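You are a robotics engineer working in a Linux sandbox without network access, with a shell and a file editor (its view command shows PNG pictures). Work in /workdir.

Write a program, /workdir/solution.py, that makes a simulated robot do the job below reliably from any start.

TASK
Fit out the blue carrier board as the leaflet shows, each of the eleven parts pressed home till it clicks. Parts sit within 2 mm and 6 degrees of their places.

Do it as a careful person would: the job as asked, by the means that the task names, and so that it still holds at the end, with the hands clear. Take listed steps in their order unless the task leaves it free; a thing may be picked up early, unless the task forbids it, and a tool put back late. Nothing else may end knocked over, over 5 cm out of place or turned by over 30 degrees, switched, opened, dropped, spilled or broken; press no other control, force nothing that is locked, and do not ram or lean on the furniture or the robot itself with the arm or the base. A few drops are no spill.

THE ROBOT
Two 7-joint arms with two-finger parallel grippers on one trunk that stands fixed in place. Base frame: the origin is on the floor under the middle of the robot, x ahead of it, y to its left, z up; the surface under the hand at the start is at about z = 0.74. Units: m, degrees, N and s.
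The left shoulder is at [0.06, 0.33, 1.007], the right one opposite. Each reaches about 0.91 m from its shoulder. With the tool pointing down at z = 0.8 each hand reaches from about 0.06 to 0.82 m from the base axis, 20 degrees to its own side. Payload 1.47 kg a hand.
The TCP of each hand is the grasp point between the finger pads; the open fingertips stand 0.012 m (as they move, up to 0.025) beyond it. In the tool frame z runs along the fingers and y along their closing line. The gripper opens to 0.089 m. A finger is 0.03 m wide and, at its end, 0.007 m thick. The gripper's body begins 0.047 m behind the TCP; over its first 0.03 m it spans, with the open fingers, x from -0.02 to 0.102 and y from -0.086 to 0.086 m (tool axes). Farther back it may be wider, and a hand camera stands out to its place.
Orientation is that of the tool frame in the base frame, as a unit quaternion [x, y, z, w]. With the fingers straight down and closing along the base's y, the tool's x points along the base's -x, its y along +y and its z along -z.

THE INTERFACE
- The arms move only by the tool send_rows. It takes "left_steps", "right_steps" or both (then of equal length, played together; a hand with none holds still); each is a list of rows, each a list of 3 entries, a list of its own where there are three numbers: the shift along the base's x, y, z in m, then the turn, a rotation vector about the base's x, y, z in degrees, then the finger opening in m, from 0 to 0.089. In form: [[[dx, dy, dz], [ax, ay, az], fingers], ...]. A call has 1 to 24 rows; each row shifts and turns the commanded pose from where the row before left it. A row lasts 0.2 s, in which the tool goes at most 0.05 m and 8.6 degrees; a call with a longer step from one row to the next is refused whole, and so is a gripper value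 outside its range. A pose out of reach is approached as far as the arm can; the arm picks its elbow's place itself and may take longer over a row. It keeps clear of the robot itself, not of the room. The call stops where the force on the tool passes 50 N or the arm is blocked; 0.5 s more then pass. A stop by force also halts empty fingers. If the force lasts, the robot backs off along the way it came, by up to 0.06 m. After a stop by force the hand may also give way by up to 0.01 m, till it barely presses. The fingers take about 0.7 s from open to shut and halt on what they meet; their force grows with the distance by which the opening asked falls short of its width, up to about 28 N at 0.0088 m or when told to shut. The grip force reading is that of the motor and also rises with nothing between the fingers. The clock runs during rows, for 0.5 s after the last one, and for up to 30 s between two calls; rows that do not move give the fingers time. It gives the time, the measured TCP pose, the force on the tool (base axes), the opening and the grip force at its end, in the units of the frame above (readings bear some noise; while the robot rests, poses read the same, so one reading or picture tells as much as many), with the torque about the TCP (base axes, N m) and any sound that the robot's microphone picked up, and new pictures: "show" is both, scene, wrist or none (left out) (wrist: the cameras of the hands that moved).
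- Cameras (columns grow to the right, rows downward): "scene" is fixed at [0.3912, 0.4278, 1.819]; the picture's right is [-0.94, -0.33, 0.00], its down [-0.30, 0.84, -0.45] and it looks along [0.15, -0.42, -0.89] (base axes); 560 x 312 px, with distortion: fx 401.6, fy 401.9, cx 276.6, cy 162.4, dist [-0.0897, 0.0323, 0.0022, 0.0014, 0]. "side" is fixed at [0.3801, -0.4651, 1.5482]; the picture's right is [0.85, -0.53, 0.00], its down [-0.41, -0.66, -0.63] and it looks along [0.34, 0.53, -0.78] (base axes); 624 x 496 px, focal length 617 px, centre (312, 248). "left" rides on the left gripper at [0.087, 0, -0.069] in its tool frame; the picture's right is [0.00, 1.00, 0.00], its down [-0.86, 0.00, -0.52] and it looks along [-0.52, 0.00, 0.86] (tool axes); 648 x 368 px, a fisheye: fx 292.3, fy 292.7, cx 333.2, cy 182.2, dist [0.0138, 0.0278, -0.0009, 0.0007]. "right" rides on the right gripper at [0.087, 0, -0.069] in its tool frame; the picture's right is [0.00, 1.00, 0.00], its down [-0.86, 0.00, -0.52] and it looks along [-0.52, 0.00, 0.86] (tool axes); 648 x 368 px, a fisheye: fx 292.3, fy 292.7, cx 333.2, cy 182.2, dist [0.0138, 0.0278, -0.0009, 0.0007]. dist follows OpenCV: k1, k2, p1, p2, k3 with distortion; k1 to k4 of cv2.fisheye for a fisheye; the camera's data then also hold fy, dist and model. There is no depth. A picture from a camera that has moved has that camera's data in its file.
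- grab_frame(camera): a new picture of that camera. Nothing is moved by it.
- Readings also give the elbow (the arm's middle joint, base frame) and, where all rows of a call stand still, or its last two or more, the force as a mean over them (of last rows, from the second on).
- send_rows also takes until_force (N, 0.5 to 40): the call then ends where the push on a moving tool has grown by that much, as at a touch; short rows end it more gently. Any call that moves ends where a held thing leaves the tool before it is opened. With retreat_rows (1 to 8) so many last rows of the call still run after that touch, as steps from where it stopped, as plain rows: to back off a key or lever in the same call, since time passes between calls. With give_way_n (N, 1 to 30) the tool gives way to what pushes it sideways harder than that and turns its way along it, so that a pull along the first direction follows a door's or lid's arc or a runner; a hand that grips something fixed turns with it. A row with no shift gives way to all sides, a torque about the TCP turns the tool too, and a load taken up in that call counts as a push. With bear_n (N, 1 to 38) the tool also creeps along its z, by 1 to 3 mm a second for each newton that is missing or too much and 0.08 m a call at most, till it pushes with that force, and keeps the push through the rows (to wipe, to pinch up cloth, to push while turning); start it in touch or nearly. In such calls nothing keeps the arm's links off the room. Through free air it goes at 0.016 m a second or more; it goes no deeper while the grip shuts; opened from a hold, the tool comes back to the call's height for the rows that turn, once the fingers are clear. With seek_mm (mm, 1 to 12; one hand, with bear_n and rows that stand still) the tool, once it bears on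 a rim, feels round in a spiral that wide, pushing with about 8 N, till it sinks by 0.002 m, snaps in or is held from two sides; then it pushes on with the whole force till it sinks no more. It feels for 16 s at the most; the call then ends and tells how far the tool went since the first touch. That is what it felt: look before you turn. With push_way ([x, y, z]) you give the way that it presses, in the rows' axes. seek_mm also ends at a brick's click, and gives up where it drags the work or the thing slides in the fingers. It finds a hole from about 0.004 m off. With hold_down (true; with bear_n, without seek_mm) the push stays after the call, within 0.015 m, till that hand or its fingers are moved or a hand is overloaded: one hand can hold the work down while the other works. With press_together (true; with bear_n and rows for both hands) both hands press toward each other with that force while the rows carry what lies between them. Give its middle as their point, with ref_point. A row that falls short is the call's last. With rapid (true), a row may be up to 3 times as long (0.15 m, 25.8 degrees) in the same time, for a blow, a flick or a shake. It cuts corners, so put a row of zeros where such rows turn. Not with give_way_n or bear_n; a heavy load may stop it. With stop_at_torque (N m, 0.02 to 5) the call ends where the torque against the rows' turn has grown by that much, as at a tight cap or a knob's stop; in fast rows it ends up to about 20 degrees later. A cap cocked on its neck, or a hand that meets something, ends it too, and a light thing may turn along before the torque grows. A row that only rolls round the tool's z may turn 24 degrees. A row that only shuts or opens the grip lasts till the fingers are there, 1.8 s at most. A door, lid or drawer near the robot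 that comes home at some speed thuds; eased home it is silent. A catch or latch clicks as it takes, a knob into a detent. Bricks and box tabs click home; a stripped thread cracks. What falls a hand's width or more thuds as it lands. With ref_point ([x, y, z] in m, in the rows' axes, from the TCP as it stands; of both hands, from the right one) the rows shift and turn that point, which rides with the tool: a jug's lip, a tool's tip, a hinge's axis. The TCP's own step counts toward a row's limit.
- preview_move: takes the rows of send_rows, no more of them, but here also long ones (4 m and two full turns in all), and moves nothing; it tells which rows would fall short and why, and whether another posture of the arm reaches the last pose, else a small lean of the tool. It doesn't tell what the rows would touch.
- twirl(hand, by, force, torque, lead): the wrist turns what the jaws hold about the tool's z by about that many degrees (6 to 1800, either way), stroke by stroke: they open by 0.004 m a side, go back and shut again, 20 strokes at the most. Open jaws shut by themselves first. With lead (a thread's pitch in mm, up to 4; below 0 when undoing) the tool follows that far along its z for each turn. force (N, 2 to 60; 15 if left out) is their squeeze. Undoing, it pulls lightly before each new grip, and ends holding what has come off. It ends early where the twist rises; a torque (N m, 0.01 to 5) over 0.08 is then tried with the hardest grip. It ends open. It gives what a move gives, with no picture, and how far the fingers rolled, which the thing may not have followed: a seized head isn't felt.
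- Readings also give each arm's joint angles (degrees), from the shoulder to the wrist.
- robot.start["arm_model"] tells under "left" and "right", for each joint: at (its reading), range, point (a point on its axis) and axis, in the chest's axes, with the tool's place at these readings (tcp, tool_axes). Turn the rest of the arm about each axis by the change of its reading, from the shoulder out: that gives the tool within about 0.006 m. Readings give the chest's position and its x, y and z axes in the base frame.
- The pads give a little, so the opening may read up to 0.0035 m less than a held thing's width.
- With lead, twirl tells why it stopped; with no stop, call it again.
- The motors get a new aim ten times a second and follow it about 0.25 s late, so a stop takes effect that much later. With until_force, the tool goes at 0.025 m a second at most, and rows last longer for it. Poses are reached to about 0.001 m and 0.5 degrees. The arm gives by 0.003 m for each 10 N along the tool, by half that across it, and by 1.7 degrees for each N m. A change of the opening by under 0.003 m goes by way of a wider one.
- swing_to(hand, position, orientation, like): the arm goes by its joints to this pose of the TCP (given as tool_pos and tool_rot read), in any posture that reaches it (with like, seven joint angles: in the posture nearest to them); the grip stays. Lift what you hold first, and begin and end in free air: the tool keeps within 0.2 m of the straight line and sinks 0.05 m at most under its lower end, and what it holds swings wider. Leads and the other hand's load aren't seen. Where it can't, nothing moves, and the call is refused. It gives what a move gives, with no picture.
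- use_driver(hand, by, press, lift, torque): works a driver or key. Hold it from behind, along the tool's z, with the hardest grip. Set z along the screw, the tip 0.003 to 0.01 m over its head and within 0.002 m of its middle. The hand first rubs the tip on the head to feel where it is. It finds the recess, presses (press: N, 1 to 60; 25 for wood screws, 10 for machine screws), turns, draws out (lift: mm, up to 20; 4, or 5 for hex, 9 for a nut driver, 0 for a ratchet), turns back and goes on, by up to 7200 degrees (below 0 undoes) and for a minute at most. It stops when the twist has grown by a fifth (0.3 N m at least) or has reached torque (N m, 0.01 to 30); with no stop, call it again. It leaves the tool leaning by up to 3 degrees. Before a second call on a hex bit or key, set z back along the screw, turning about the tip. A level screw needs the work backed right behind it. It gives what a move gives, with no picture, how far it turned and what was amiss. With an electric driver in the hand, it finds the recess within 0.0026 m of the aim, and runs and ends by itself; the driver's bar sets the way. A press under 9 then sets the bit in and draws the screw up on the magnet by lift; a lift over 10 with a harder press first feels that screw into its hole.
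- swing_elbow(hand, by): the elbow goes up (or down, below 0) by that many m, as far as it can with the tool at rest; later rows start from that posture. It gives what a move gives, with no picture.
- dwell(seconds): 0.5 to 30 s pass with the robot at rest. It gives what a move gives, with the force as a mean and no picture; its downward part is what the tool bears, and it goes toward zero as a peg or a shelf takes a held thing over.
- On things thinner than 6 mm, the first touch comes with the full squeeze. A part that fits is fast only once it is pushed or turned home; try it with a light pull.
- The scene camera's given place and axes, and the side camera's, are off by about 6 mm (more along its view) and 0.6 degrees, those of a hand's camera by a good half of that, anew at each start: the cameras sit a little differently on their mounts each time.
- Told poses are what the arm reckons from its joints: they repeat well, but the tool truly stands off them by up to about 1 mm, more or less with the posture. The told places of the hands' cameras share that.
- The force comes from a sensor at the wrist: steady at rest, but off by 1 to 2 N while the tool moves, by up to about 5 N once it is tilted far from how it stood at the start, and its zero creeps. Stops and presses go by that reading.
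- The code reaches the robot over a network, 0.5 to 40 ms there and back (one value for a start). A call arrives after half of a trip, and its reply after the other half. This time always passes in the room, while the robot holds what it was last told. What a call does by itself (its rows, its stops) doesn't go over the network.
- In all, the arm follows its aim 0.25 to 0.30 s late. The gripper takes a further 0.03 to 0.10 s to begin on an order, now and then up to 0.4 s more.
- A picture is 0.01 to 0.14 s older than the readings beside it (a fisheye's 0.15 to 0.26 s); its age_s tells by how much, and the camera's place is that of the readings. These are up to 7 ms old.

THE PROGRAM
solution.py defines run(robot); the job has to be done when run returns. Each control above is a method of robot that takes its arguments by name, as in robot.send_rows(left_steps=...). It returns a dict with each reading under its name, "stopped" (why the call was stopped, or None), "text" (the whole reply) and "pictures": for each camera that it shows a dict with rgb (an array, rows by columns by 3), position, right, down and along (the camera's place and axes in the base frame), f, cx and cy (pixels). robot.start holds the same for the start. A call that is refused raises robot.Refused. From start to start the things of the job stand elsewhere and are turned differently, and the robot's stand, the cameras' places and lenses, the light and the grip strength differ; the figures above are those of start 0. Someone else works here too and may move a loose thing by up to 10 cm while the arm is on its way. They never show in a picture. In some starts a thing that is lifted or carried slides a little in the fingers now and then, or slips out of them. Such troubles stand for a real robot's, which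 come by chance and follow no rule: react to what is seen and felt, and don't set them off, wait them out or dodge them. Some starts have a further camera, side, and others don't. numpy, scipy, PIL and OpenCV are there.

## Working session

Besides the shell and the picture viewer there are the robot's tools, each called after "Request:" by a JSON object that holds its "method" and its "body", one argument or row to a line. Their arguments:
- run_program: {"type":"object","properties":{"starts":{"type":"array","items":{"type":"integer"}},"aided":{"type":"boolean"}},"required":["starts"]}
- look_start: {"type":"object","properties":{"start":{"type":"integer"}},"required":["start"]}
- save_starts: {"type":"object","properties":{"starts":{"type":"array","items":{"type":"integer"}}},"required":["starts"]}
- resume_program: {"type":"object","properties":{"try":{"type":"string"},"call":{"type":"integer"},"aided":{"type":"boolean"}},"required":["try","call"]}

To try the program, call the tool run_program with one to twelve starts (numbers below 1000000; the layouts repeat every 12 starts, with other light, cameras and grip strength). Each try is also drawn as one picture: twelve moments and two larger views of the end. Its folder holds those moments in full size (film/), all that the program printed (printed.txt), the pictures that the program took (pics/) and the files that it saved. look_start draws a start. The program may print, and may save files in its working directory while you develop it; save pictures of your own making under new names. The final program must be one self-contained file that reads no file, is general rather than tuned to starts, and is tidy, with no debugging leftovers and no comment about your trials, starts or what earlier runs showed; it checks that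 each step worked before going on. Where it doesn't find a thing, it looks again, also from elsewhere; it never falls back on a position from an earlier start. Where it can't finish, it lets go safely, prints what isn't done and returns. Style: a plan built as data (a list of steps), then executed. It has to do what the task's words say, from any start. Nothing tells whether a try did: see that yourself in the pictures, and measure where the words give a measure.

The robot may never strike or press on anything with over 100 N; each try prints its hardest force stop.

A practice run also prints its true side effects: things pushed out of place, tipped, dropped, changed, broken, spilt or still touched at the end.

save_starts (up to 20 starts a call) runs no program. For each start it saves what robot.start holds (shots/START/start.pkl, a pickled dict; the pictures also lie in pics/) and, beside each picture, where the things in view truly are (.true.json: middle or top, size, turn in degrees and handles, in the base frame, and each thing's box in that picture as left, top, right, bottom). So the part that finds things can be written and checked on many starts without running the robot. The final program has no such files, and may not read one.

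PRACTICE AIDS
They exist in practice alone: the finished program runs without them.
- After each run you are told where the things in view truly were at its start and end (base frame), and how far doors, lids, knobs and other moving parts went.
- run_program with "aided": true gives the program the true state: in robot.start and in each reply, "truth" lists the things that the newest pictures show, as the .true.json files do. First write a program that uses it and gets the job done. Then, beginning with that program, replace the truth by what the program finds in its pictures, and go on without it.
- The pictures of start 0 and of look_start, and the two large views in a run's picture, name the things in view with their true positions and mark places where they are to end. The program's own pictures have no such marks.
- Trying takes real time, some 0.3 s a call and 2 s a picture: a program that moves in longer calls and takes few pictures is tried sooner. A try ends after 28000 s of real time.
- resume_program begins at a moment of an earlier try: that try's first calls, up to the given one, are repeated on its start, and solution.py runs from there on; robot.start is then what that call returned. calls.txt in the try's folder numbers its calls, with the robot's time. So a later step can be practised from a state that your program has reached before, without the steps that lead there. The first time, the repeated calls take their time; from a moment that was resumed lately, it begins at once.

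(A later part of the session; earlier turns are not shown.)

View /workdir/v/a.png

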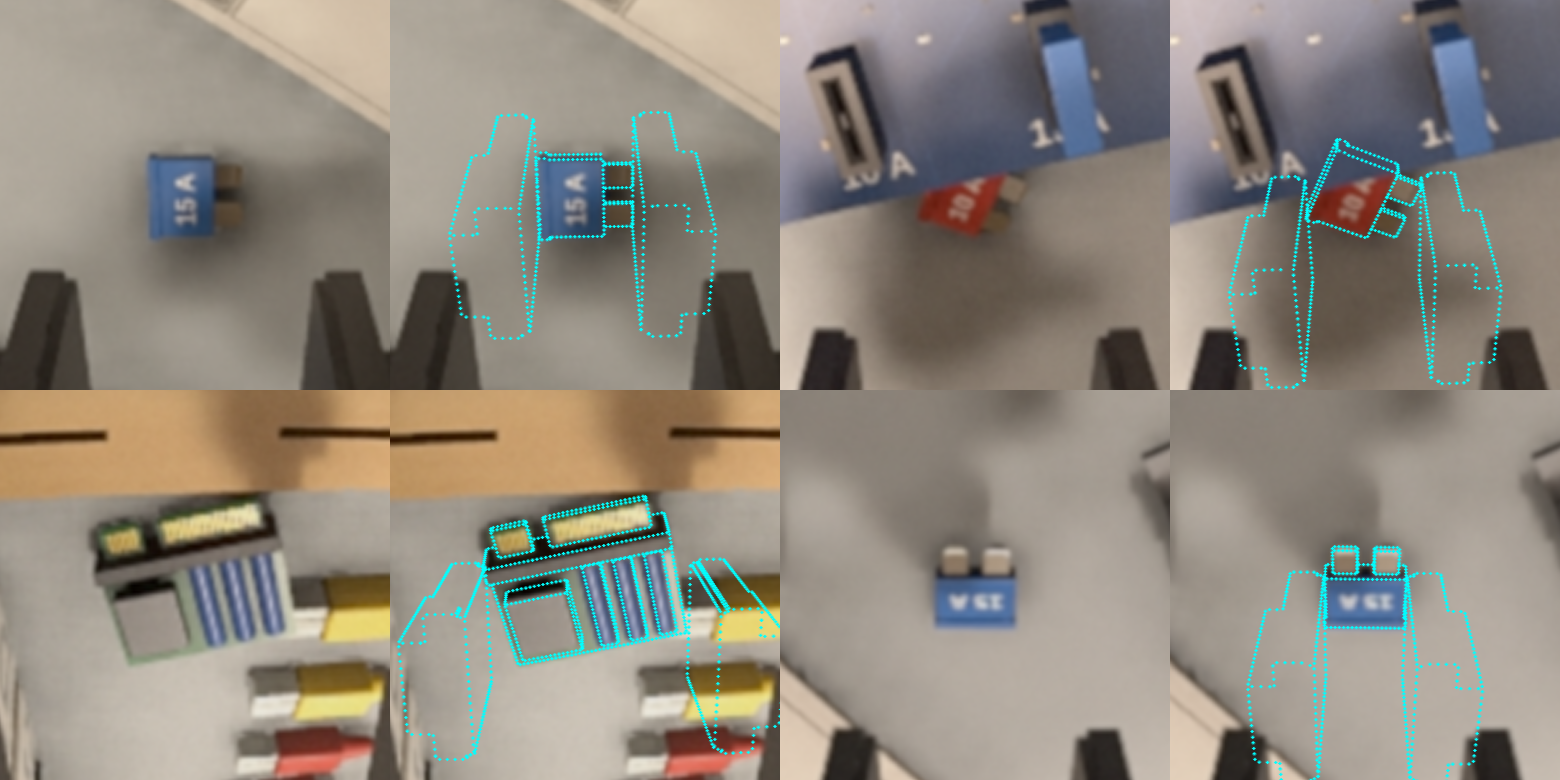

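```bash
cd /workdir && ls && wc -l src/*.py
```

```text
__pycache__
ba0.pkl
ba0.py
build.sh
cal8.pkl
cal8b.pkl
cal_all.pkl
crops.py
d8.py
dev.py
dev_tail.py
ed.py
exp1.py
exp2.py
exp_common.py
exp_survey.py
fit1.py
g0.py
k8.py
lib0.py
mk_hand.py
p8.pkl
pics
rec.py
redo.py
ref
replay.py
resume.py
runs
s0.py
shots
solution.py
src
src_old1
src_old2
src_old3
start0
t_all.sh
t_cal.py
t_calls.py
t_cmd.py
t_dim.py
t_find.py
t_grip.py
t_gripshow.py
t_hand.py
t_hull.py
t_inhand.py
t_pal.py
t_ref.py
t_sheet.py
t_show.py
t_slide.py
t_stock.py
t_swing.py
v
  206 src/10_geometry.py
   54 src/20_models.py
   87 src/25_parts.py
  254 src/30_vision.py
   89 src/35_search.py
  276 src/40_arm.py
  245 src/50_bench.py
  133 src/55_grips.py
  440 src/60_job.py
 1784 total
```

```bash
cd /workdir && cat src/55_grips.py
```

```text
# ---------------------------------------------------------------- choosing grips

@dataclass
class Grip:
    """The tool's pose and the way that the hand comes in by, both in the frame of the part."""
    tool: np.ndarray
    way: np.ndarray
    width: float
    opening: float
    cost: float
    arm: Arm = None
    purpose: str = None


def hand_room(width, opening, slack):
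    """The room that a hand needs while its fingers close from an opening to a width."""
    swept = [(np.minimum(a[0], b[0]), np.maximum(a[1], b[1])) for a, b in zip(finger_boxes(width), finger_boxes(opening))]
    swept += [np.array(b[:2]) for b in PALM]
    return Shape([(low - margin, high + margin, "unknown") for low, high in swept
                  for margin in [slack if high[2] > 0 else 3.0]], 0)


def skyline(scene, clutter, centre, reach=0.13, cell=2.5 * MM):
    """The highest points of a scene and of the clutter round a place."""
    points = np.concatenate([clutter] + [carry(T, np.r_[shape.corners, shape.edges, shape.faces]) for shape, T in scene])
    points = points[np.linalg.norm(points[:, :2] - centre[:2], axis=1) < reach]
    points = points[np.argsort(-points[:, 2])]
    return points[np.unique(np.floor(points[:, :2] / cell), axis=0, return_index=True)[1]]


def tool_axes(closing, up, lean=0.0, skew=0.0):
    """A hand that comes from above, closes along one axis, and is leant about that axis or skewed about the other."""
    return spin(up, skew * DEG) @ spin(closing, lean * DEG) @ np.column_stack([np.cross(up, closing), closing, -up])


class Site:
    """A part at some pose with what stands round it, and the grips that leave the hand free there."""

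    def __init__(self, part, T, scene, bench):
        self.part, self.pose, self.scene, self.bench, self.slack = part, T, scene, bench, 1.0
        clutter = bench.clutter[part.body.clearance(carry(inverse(T), bench.clutter)) > 3 * MM]
        self.points = carry(inverse(T), skyline(scene, clutter, T[:3, 3]))
        axis = np.abs(T[2, :3]).argmax()
        self.up = np.eye(3)[axis] * np.sign(T[2, axis])
        self.level = [sign * e for e in np.delete(np.eye(3), axis, 0) for sign in (1, -1)]
        self.size, self.underside = np.ptp(part.body.bounds, axis=0), (part.body.corners @ self.up).min()

    def grip(self, axes, way, slide, play, floor):
        """The deepest grip with the tool slid along its x, and the patch of the part that the pads then cover."""
        shape, body = self.part.shape, self.part.body
        tool = pose(body.middle + axes[:, 0] * slide, axes)
        local = carry(inverse(tool), shape.edges)
        between_pads = local[np.abs(local[:, 0]) < 16 * MM, 1]
        if len(between_pads) < 2 or np.ptp(between_pads) + 2 * play > WIDE_OPEN:
            return None, []
        width, tool = np.ptp(between_pads), tool @ pose(EY * (between_pads.min() + between_pads.max()) / 2)
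        room = hand_room(width, width + 2 * play, self.slack)
        corners = carry(tool, room.corners)
        depth = min(room.headroom(carry(inverse(tool), self.points), way @ axes),
                    ((corners @ self.up).min() - floor) / (way @ self.up),
                    (carry(self.pose, corners)[:, 2].min() - self.bench.table) / (self.pose[2, :3] @ way))
        tool = shifted(tool, -way * depth)
        face = carry(inverse(tool), self.part.sections[np.abs(axes[:, 1]).argmax()])
        patch = face[(np.abs(face[:, 0]) < 14.5 * MM) & (face[:, 2] < tip_length(width) - 0.5 * MM)]
        return Grip(tool, way, width, width + 2 * play, 0.0), carry(tool, patch)

    def repeats(self, grip):
        """How often a grip like this one has missed here before."""
        return sum(gap(T, self.pose)[0] < 0.01 and abs(missed.opening - grip.opening) < 3 * MM
                   and abs((T @ missed.tool)[:3, 1] @ (self.pose @ grip.tool)[:3, 1]) > 0.99 for T, missed in self.part.misses)

    def best(self, purpose, arms, aims, slides, floor, judge, goals=()):
        """The cheapest grip that an arm reaches here and at one of the goals; an aim is (cost, axes, way)."""
        best = None
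        for cost, axes, way in sorted(aims, key=lambda aim: aim[0]):
            if best and cost + 0.3 > best.cost:
                break
            rough = self.pose @ pose(self.part.body.middle - axes[:, 2] * 0.02, axes)
            if all(arm.effort(rough, self.pose[:3, :3] @ way) == np.inf for arm in arms):
                continue
            grips = []
            for slide, play in itertools.product(slides, (7 * MM, 4 * MM, 2 * MM)):
                grip, patch = self.grip(axes, way, slide, play, floor)
                if len(patch) >= 12:
                    grip.cost = (cost + judge(patch.mean(0) - self.part.body.middle) + 2 * MM / play + 30 / len(patch)
                                 + 5 * abs(slide) + 0.6 * self.repeats(grip))
                    grips.append(grip)
            if grips:
                grip = min(grips, key=lambda g: g.cost)
                efforts = [arm.effort(self.pose @ grip.tool, self.pose[:3, :3] @ way) + arm.detour(self.pose @ grip.tool)
                           + min((arm.effort(goal @ grip.tool) for goal in goals), default=0.0) for arm in arms]
                grip.cost, grip.arm, grip.purpose = grip.cost + 0.5 * min(efforts), arms[int(np.argmin(efforts))], purpose
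                if grip.cost < (best.cost if best else np.inf):
                    best = grip
        return best

    def fitting_grip(self, arms):
        """A grip from above on the part's flat faces, by which it can be pressed into its seat."""
        if self.pose[2, 2] < 0.9:
            return None
        seat = self.bench.seat(self.part)
        self.points = np.r_[self.points, carry(inverse(seat), skyline(self.scene, self.bench.clutter, seat[:3, 3]))]
        aims = [((lean / 20) ** 2, tool_axes(closing, EZ, lean), EZ) for closing in self.level
                for lean in range(-32, 33, 8) if self.size @ np.abs(closing) < self.size[:2].min() + 2 * MM]
        return self.best("press_home", arms, aims, np.arange(-9, 10, 3) * MM, self.part.tips, lambda off: 100 * np.hypot(*off[:2]), self.part.alike(seat))

    def giving_grip(self, arms):
        """A square grip on a part that lies, with the camera toward its contacts and its top left for the other hand."""
        if self.up[2]:
            return None
        closing = np.cross(self.up, EZ)
        wide = self.size @ np.abs(closing) > 40 * MM
        slides = np.arange(-12, 19, 3) * MM if wide else self.part.body.middle[2] - self.part.tips + np.array([17, 18]) * MM
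        return self.best("hand_over", arms, [(0.0, tool_axes(closing, self.up), self.up)], slides, self.underside, lambda off: 60 * abs(off[2] + 3 * MM))

    def route(self, arms):
        """The grip by which the part goes to its seat, directly or by way of the other hand; or None."""
        return self.fitting_grip(arms) or self.giving_grip(arms)

    def any_grip(self, arms):
        """A grip that serves to move the part to a better place; where room is short, it is sought more finely."""
        leans = (45, -45) if self.up[2] < 0 else (0, 15, -15, 30, -30, 45, -45)
        for self.slack, skews, step in ((1.0, (0, 12, -12, 24, -24), 3), (0.4, (0, 4, -4, 8, -8, 18, -18), 1.5)):
            aims = [((lean / 30) ** 2 + (skew / 15) ** 2 + 0.7 * abs(closing[2]), axes, -axes[:, 2])
                    for closing in self.level for lean in leans for skew in skews
                    for axes in [tool_axes(closing, self.up, lean, skew)]]
            grip = self.best("put_down", arms, aims, np.arange(-27, 28, step) * MM, self.underside,
                             lambda off: 60 * np.linalg.norm(np.cross(off, self.up)))
            if grip and grip.cost < 5:
                break
        return grip
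```

```bash
cd /workdir && cat src/60_job.py
```

```text
# ---------------------------------------------------------------- the job

PLAN = [
    ("survey",),
    ("bring_out", "cooler"), ("bring_out", "relay"), ("bring_out", "power module"), ("bring_out", "blue fuse"), ("bring_out", "red fuse"),
    ("fit", "red module"), ("fit", "yellow module"), ("fit", "green module"), ("fit", "orange module"),
    ("fit", "cooler"),
    ("fit", "radio"), ("fit", "clock"),
    ("fit", "relay"), ("fit", "power module"),
    ("fit", "blue fuse"), ("fit", "red fuse"),
    ("check",),
]

# Camera places from the board's middle (ahead, toward the arm's own side), with the hand's yaw and lean.
TOUR = [(-0.22, 0.13, 0, 0), (0.04, 0.14, 0, 5), (-0.02, 0.03, 90, 0), (0.14, 0.06, 180, 20), (-0.07, 0.19, 270, 0)]
CAMERA_HEIGHT = TABLE_HEIGHT + 0.205
MEETING = np.array([0.40, 0.0, TABLE_HEIGHT + 0.16])
AIMS_OFF = np.array([(0, 0, 0), (0, 0, 0), (0, 1, 0), (0, -1, 0), (2, 0, 0), (-2, 0, 0)]) * MM


def fit_in_hand(views, shape, T, tool):
    """The likeliest match for a held part, which may have sunk or turned between the pads."""
    closing, pads, middle = np.abs(tool[:3, 1]), tool @ pose(EZ * 0.015), pose(shape.middle)
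    across, deviations = np.cross(tool[:3, 1], EZ), spread(2 - 1.8 * closing, 0.4 + 2.1 * closing)

    def odds(match):
        moved = difference(T @ middle, match.pose @ middle)
        return match.merit * np.exp(-np.sum((moved / spread((8, 8, 20 if moved[2] < 0 else 8), 20)) ** 2))

    starts = [shifted(pads @ turned(EY, angle) @ inverse(pads) @ T, (across * aside + EZ * rise) * MM)
              for aside, rise, angle in itertools.product((0, -4, 4), (0, -4, -8, 4), (0, -8, 8))]
    return max((fit(views, shape, start, [], deviations, (8, 5, 3, 2, 1.5), close=True) for start in starts), key=odds)


class Job:
    def __init__(self, robot):
        self.arms = [Arm(robot, side) for side in ("left", "right")]
        self.bench = Bench()

    def other(self, arm):
        return self.arms[arm is self.arms[0]]

    @staticmethod
    def park(arm):
        if arm.sign * arm.tool[1, 3] < 0.42 or arm.tool[2, 3] < TABLE_HEIGHT + 0.2:
            arm.travel(arm.aside(arm.joints))

    def look(self, arm):
        view, other = arm.look(), self.other(arm)
        view.others = [(other.hand(), other.tool)]
        return view

    # ------------------------------------------------------------ finding things

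    def tour(self, arm, centre, stops):
        """Views from those of the stops that the arm reaches."""
        self.park(self.other(arm))
        arm.asked, views = WIDE_OPEN, []
        for ahead, aside, yaw, lean in stops:
            T = aimed((0, 0, 0), arm.sign * yaw, lean)
            T = shifted(T, np.r_[centre[:2] + [ahead, arm.sign * aside], CAMERA_HEIGHT] - (T @ CAMERA)[:3, 3])
            if arm.strain(T) < np.inf:
                arm.travel(T)
                views.append(self.look(arm))
        return views

    def survey(self):
        """Finds the board, calibrates both cameras on it, and takes stock of the rest."""
        bench, groups = self.bench, []
        for arm in self.arms:
            views = []
            for centre in ((0.6, 0), (0.7, 0), (0.6, -0.2)):
                views += self.tour(arm, np.array(centre), [(-0.24, 0.1, 0, 0), (-0.1, 0.02, 0, 0)][:1 + (bench.board is None)])
                fit_mount(views)
                if bench.board is not None or bench.find_board(views):
                    break
            else:
                raise Trouble("the board is not to be seen")
            groups.append(views + self.tour(arm, bench.board[:3, 3], TOUR))
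        bench.register(groups)
        views = groups[0] + groups[1]
        chart = Chart(views, [(BOARD, bench.board)], bench.board[:3, 3], 0.56, 2.5 * MM)
        bench.find_holders(views, chart)
        bench.find_tall_things(views, chart)
        self.take_stock(views, bench.parts.values(), bench.board[:3, 3] - EX * 0.03, 0.35, 0.28)
        bench.find_clutter(views)

    def take_stock(self, views, parts, centre, half, enough):
        """Places those of the parts that the views show well enough, and notes where the others seem to be."""
        bench = self.bench
        for part in parts:
            part.lose()
        for slotted in (True, False):
            chart = Chart(views, bench.scene(), centre, half, 1.25 * MM)
            for part in sorted((p for p in parts if p.slotted == slotted), key=lambda p: -p.shape.radius):
                match = bench.find(part, views, chart)
                if match.merit > 0.12:
                    part.last = bench.settled(part, match.pose)
                    part.home = bench.seated(part, part.last)
                    if part.home or match.merit > (0.17 if bench.in_holder(part.last) else enough):
                        part.pose = part.last
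                print(f"{part.name}: {match.merit:.2f}", part.pose is not None, None if part.last is None else part.last[:3, 3].round(4))

    def look_round(self, part, enough):
        """Looks from four sides at the place where a part was last."""
        place = part.last[:3, 3]
        ring = [(-0.1 * np.cos(yaw * DEG), -0.1 * np.sin(yaw * DEG), yaw, 15 * (place[0] > 0.65)) for yaw in (0, 90, 180, 270)]
        views = self.tour(self.arms[int(place[1] < self.bench.board[1, 3])], place, ring)
        self.take_stock(views, [part], place, 0.15, enough)

    def look_everywhere(self, part, centre, enough):
        """Looks the whole bench over for a part, and for the holders and what they hold."""
        bench = self.bench
        views = [view for arm in self.arms for view in self.tour(arm, centre, TOUR)]
        bench.find_holders(views, Chart(views, [(BOARD, bench.board)], centre, 0.56, 2.5 * MM))
        parts = [p for p in bench.parts.values() if p is part or p.pose is not None and bench.in_holder(p.pose)]
        self.take_stock(views, parts, bench.board[:3, 3] - EX * 0.03, 0.4, enough)

    def search(self, part):
        """Looks for a part round its last place and all over the bench in turn, each time from other places."""
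        for ahead, enough in ((0.04, 0.28), (-0.07, 0.23), (None, 0.17)):
            if part.last is not None:
                self.look_round(part, enough)
            if part.pose is None and ahead:
                self.look_everywhere(part, self.bench.board[:3, 3] + EX * ahead, enough)
            if part.pose is not None:
                return
        raise Trouble(f"the {part.name} is not to be seen")

    # ------------------------------------------------------------ taking and moving parts

    def site(self, part, T=None, scene=None):
        return Site(part, part.pose if T is None else T, scene or self.bench.scene(part), self.bench)

    def approach(self, part, choose):
        """Brings a hand over a part for the grip that choose(arms) gives, and checks that grip against a look from there."""
        bench, grip = self.bench, choose(self.arms)
        for _ in range(3):
            if not grip:
                raise Trouble(f"there is no room to grip the {part.name}")
            arm = grip.arm
            self.park(self.other(arm))
            arm.asked = grip.opening
            arm.travel(part.pose @ shifted(grip.tool, grip.way * HOVER))
            known, seen = part.pose, bench.glance(part, self.look(arm))
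            if seen is None:
                raise Trouble(f"the {part.name} is not where it was")
            part.pose, planned = seen, grip
            grip = choose([arm])
            if not grip and gap(known, seen)[0] < 1.5 * MM:
                part.pose, grip = known, planned
            grip = grip or choose(self.arms)
            if grip and grip.arm is arm and gap(arm.tool, part.pose @ grip.tool)[1] < 20:
                return grip
        raise Trouble(f"the {part.name} looks different each time")

    @staticmethod
    def close_on(part, grip):
        """Feels its way down to a grip and shuts the fingers; gives the way back up."""
        arm, goal, way = grip.arm, part.pose @ grip.tool, part.pose[:3, :3] @ grip.way
        above = shifted(goal, way * 0.04)
        part.misses.append((part.pose, grip))
        arm.asked = grip.opening
        arm.move(above)
        depth = tip_length(grip.opening) - carry(inverse(grip.tool), part.body.corners)[:, 2].min()
        if grip.opening - grip.width < 6 * MM:
            if not arm.feel(shifted(goal, way * min(depth + 4 * MM, 0.035)), 0):
                arm.creep(goal, way, 2.5 * MM)
        else:
            arm.feel(goal)
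        print(f"  {arm.side} grip {grip.purpose} {grip.cost:.1f} play {(grip.opening - grip.width) / 2 / MM:.0f}", (difference(goal, arm.tool) / spread(1, 1)).round(1))
        if gap(arm.tool, goal)[0] > np.clip(0.3 * depth, 2.5 * MM, 4.5 * MM):
            arm.move(above, step=0.012)
            raise Trouble(f"the fingers did not get down to the {part.name}")
        arm.rest()
        held = aligned(inverse(arm.tool) @ part.pose, part.body.middle, EY)
        arm.fingers(0.0)
        print(f"  width {grip.width / MM:.1f} {arm.opening / MM:.1f}", arm.force.round(1))
        if not 0.7 * grip.width - 1 * MM < arm.opening < grip.width + 2.5 * MM:
            arm.fingers(grip.opening)
            arm.move(above, step=0.012)
            raise Trouble(f"the fingers did not close on the {part.name}")
        arm.part, arm.grip, arm.held = part, grip, shifted(held, -EY * carry(held, part.body.middle)[1])
        grip.width, part.pose, part.clicked, part.misses = arm.opening, None, False, []
        return way

    def lift(self, part, choose):
        grip = self.approach(part, choose)
        way = self.close_on(part, grip)
        grip.arm.move(shifted(grip.arm.tool, way * 0.012), shifted(grip.arm.tool, way * 0.05), step=0.012)

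    def take(self, part):
        self.lift(part, lambda arms: self.site(part).route(arms) or self.site(part).any_grip(arms))

    @staticmethod
    def release(arm, way):
        part, arm.part = arm.part, None
        part.last = arm.tool @ arm.held
        arm.fingers(arm.grip.opening)
        arm.move(shifted(arm.tool, way * HOVER))

    def free_places(self):
        """Places in front of the board with nothing near them, the roomiest first."""
        bench = self.bench
        places = np.array([np.r_[bench.board[0, 3] - ahead, y, bench.table] for ahead in (0.17, 0.19, 0.21) for y in np.arange(-0.2, 0.21, 0.02)])
        room = np.min([shape.clearance(carry(inverse(T), places)) for shape, T in bench.scene()]
                      + [np.linalg.norm(bench.clutter - places[:, None], axis=2).min(1, initial=1)], 0)
        return places[np.argsort(np.abs(places[:, 1]) * 0.1 - room.clip(0, 0.06))]

    def lower(self, arm, goal):
        """Brings the held part down till it touches the table, and lets it go."""
        self.park(self.other(arm))
        arm.travel(shifted(goal, EZ * 0.022))
        arm.feel(shifted(goal, -EZ * 0.008), 0.026)
        self.release(arm, -arm.tool[:3, 2])

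    def put_down(self, arm):
        """Lays the held part on a free place, turned or tipped over so that it is easy to take from there."""
        part, table = arm.part, self.bench.table
        flat = pose(axes=aligned(arm.tool @ arm.held, part.body.middle, EZ)[:3, :3])
        if flat[2, 2] < -0.9:
            tipped = [flat @ turned(axis, angle) for axis in (EX, EY) for angle in (90, -90)]
            flat = min(tipped, key=lambda T: (T @ inverse(arm.held))[2, 2])
        for place in self.free_places()[:6]:
            poses = [turned(EZ, yaw) @ flat for yaw in range(0, 360, 30)]
            poses = [resting(part.shape, shifted(T, place - carry(T, part.body.middle)), table) for T in poses]
            costs = [arm.strain(T @ inverse(arm.held)) for T in poses]
            for k in np.argsort(costs)[:6]:
                if costs[k] < np.inf and self.site(part, poses[k]).route(self.arms):
                    goal = poses[k] @ inverse(arm.held)
                    return self.lower(arm, shifted(goal, EZ * (table - arm.lowest([goal]))))
        self.let_go(arm)

    def let_go(self, arm):
        """Sets the held part down on a free place, however it may sit in the fingers."""
        goal = min((aimed(self.free_places()[0], yaw) for yaw in range(0, 360, 30)), key=arm.strain)
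        self.lower(arm, shifted(goal, EZ * (self.bench.table - arm.lowest([goal]))))

    # ------------------------------------------------------------ from hand to hand

    @staticmethod
    def sideways(arm, back=0.0):
        """The hand level at the meeting place, pointing at the other side, with its camera below."""
        return pose(MEETING + EY * arm.sign * (0.025 + back), np.column_stack([-EZ, arm.sign * EX, -arm.sign * EY]))

    def hand_over(self, giver):
        """Turns a part that was lying upright, and passes it to the other hand, which takes it from above."""
        part, taker, bench = giver.part, self.other(giver), self.bench
        self.park(taker)
        giver.travel(self.sideways(giver))
        own_view, scene = self.look(giver), bench.scene(part) + [(giver.hand(2), giver.tool)]
        T = own_view.tool @ giver.held
        for look in range(3):
            grip = self.site(part, T, scene).fitting_grip([taker])
            if not grip:
                raise Trouble(f"the {part.name} sits too deep in the fingers to be handed over")
            if look and gap(taker.tool, T @ grip.tool)[1] < 20:
                break
            taker.asked = grip.opening
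            taker.travel(T @ shifted(grip.tool, grip.way * 0.04))
            match = fit_in_hand([own_view, self.look(taker)], part.shape, T, own_view.tool)
            print(f"  in the giving hand: {match.edges:.2f} {match.colour:.2f}", (difference(T, match.pose) / spread(1, 1)).round(1))
            T = match.pose if match.edges > 0.2 else T
        giver.held, part.pose = inverse(own_view.tool) @ T, T
        self.close_on(part, grip)
        giver.part = None
        giver.fingers(giver.opening + 0.03)
        self.measure(taker)

    def measure(self, arm):
        """Measures how a part sits in the hand at the meeting place; the other hand's camera sees it face on."""
        helper, part = self.other(arm), arm.part
        helper.move(self.sideways(helper, 0.05))
        view, T = self.look(helper), arm.tool @ arm.held
        match = fit_in_hand([view], part.shape, T, arm.tool)
        print(f"  face on: {match.edges:.2f} {match.colour:.2f}", (difference(T, match.pose) / spread(1, 1)).round(1))
        if match.edges > 0.25:
            arm.held = inverse(arm.tool) @ match.pose
        helper.move(self.sideways(helper, 0.14))
        self.park(helper)

    def inspect(self, arm):
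        helper = self.other(arm)
        upright = pose(MEETING + EZ * 0.005, np.diag(np.r_[np.ones(2) * np.sign((arm.tool @ arm.held)[0, 0]), 1]))
        arm.travel(upright @ inverse(arm.held))
        helper.asked = 0.05
        helper.travel(self.sideways(helper, 0.16))
        self.measure(arm)

    # ------------------------------------------------------------ pressing home

    def aim(self, arm):
        """Holds the part over its seat and looks at the board from there; gives the seat as this arm sees it."""
        part, bench = arm.part, self.bench
        seat = min(part.alike(bench.seat(part)), key=lambda T: arm.strain(T @ inverse(arm.held)))
        self.park(self.other(arm))
        arm.travel(shifted(seat, EZ * 0.02) @ inverse(arm.held))
        view = self.look(arm)
        board = fit([view], BOARD, bench.board, bench.scene()[1:] + [(part.shape, view.tool @ arm.held)],
                    spread((1, 1, 0.4), (0.1, 0.1, 0.2)), (4, 3, 2, 1.5))
        print(f"  aim: board {board.edges:.2f}", (difference(bench.board, board.pose) / spread(1, 1)).round(1))
        return board.pose @ inverse(bench.board) @ seat if board.edges > 0.25 else seat

    def press(self, arm, seat):
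        """Lowers the held part onto its seat and presses, a few newtons at a time; tells whether it clicked."""
        goal = seat @ inverse(arm.held)
        arm.move(shifted(goal, EZ * 0.018))
        arm.heard = []
        unloaded = arm.creep(goal, EZ, 1.8 * MM)
        touched = None
        for _ in range(16):
            load, left = arm.force - unloaded, difference(arm.tool, goal)
            if touched is None and load[2] > 1.2:
                touched = left[2]
            print("    ", load.round(1), (-left / spread(1, 1)).round(1), arm.heard, round(arm.opening / MM, 1))
            clicked = any("snap" in sound or "click" in sound for sound in arm.heard)
            on_rim = load[2] > 18 and left[2] - touched < 1.5 * MM
            if clicked or on_rim or load[2] > 34 or left[2] > 0.005:
                break
            self.push(arm, seat, np.r_[0.5 * load[:2], -4.0])
        self.push(arm, seat, (load - EZ).clip([-9, -9, 0], None))
        return clicked

    @staticmethod
    def push(arm, seat, force):
        """Shifts the arm's aim by as much as it gives under a force at the seat, so that the tool stays where it is."""
        step = arm.linkage.give(arm.joints) @ np.r_[force, np.cross(seat[:3, 3] - arm.tool[:3, 3], force)]
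        step[:3] += force * np.array([0.15, 0.15, 0.3]) * MM
        arm.send([step / 2, step / 2, np.zeros(6)])

    def press_home(self, arm):
        part = arm.part
        for attempt, off in enumerate(AIMS_OFF):
            if attempt % 2:
                self.inspect(arm)
            seat = self.aim(arm)
            part.clicked = self.press(arm, shifted(seat, off))
            if part.clicked:
                self.release(arm, EZ)
                if not self.bench.confirm(part, [self.look(arm)], seat):
                    raise Trouble(f"the {part.name} clicked but is not in its seat")
                return
            arm.move(shifted(arm.tool, EZ * 0.012), step=0.005)
        arm.grip.purpose = "let_go"
        raise Trouble(f"the {part.name} does not go home")

    # ------------------------------------------------------------ the steps of the plan

    def recover(self, part, afresh):
        """Draws both hands back after trouble, and forgets where the part is unless one of them still has it."""
        for arm in self.arms:
            held, arm.part = arm.part, None
            arm.rest(1.0)
            if held and arm.opening > 1 * MM:
                if afresh or arm.opening < arm.grip.width - 2.5 * MM:
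                    arm.grip.purpose = "let_go"
                arm.part, arm.grip.width = held, arm.opening
            elif held:
                part.last = arm.tool @ arm.held
                arm.fingers(0.008)
            if arm.lowest([arm.tool]) < CLEAR_HEIGHT:
                arm.follow(between(arm.tool, shifted(arm.tool, -arm.tool[:3, 2] * 0.04), 0.01))
        part.lose()
        if afresh and part.last is not None:
            self.bench.clutter = self.bench.clutter[np.linalg.norm(self.bench.clutter - part.last[:3, 3], axis=1) > 0.06]

    def work_on(self, part, done, take):
        """Does the next thing that a part needs till done() holds; after trouble it tries again or begins afresh."""
        troubles, recovered = 0, 0
        for _ in range(90):
            holder = next((arm for arm in self.arms if arm.part is part), None)
            try:
                if recovered < troubles:
                    self.recover(part, troubles % 2 == 0)
                    recovered = troubles
                elif holder:
                    getattr(self, holder.grip.purpose)(holder)
                elif done():
                    return
                elif part.pose is None:
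                    self.search(part)
                else:
                    take(part)
            except Trouble as trouble:
                print(trouble)
                troubles += 1
                if troubles > 11:
                    break
        raise Trouble(f"the {part.name} could not be fitted")

    def bring_out(self, name):
        """Moves a part to the front now if the parts fitted before it would be in the way later."""
        part, bench = self.bench.parts[name], self.bench
        with contextlib.suppress(Trouble):
            if part.pose is None:
                self.search(part)
            earlier = list(itertools.takewhile(lambda p: p is not part, bench.parts.values()))
            gone = [p.shape for p in earlier]
            later = [thing for thing in bench.scene(part) if thing[0] not in gone] + [(p.shape, bench.seat(p)) for p in earlier]
            if self.site(part, scene=later).route(self.arms):
                return
            now, then = (self.site(part, scene=scene).any_grip(self.arms) for scene in (None, later))
            if now and (not then or now.cost < then.cost - 0.2):
                self.work_on(part, lambda: part.pose is not None and part.pose[0, 3] < bench.board[0, 3] - 0.1,
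                             lambda _: self.lift(part, lambda arms: self.site(part).any_grip(arms)))

    def fit(self, name):
        part = self.bench.parts[name]
        self.work_on(part, lambda: part.home, self.take)

    def check(self):
        """Looks the board over once more, and fits again whatever is not in its seat."""
        bench = self.bench
        arm = min(self.arms, key=lambda a: abs(a.tool[1, 3]))
        views = self.tour(arm, bench.board[:3, 3], [(-0.2, 0.0, 0, 0), (-0.05, 0.1, 270, 0), (0.0, -0.08, 90, 0)])
        for part in bench.parts.values():
            if not bench.confirm(part, views, part.pose):
                self.fit(part.name)

    def withdraw(self):
        """Puts down whatever is still held and takes both hands clear."""
        for arm in self.arms:
            with contextlib.suppress(Trouble):
                if arm.part:
                    self.recover(arm.part, True)
                if arm.part:
                    self.let_go(arm)
            with contextlib.suppress(Trouble):
                self.park(arm)


def run(robot):
    job = Job(robot)
    try:
        for step, *what in PLAN:
            print(step, *what)
            getattr(job, step)(*what)
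    except Trouble as trouble:
        print(f"Not finished: {trouble}. Still to fit:", ", ".join(p.name for p in job.bench.parts.values() if not p.home))
    job.withdraw()
```

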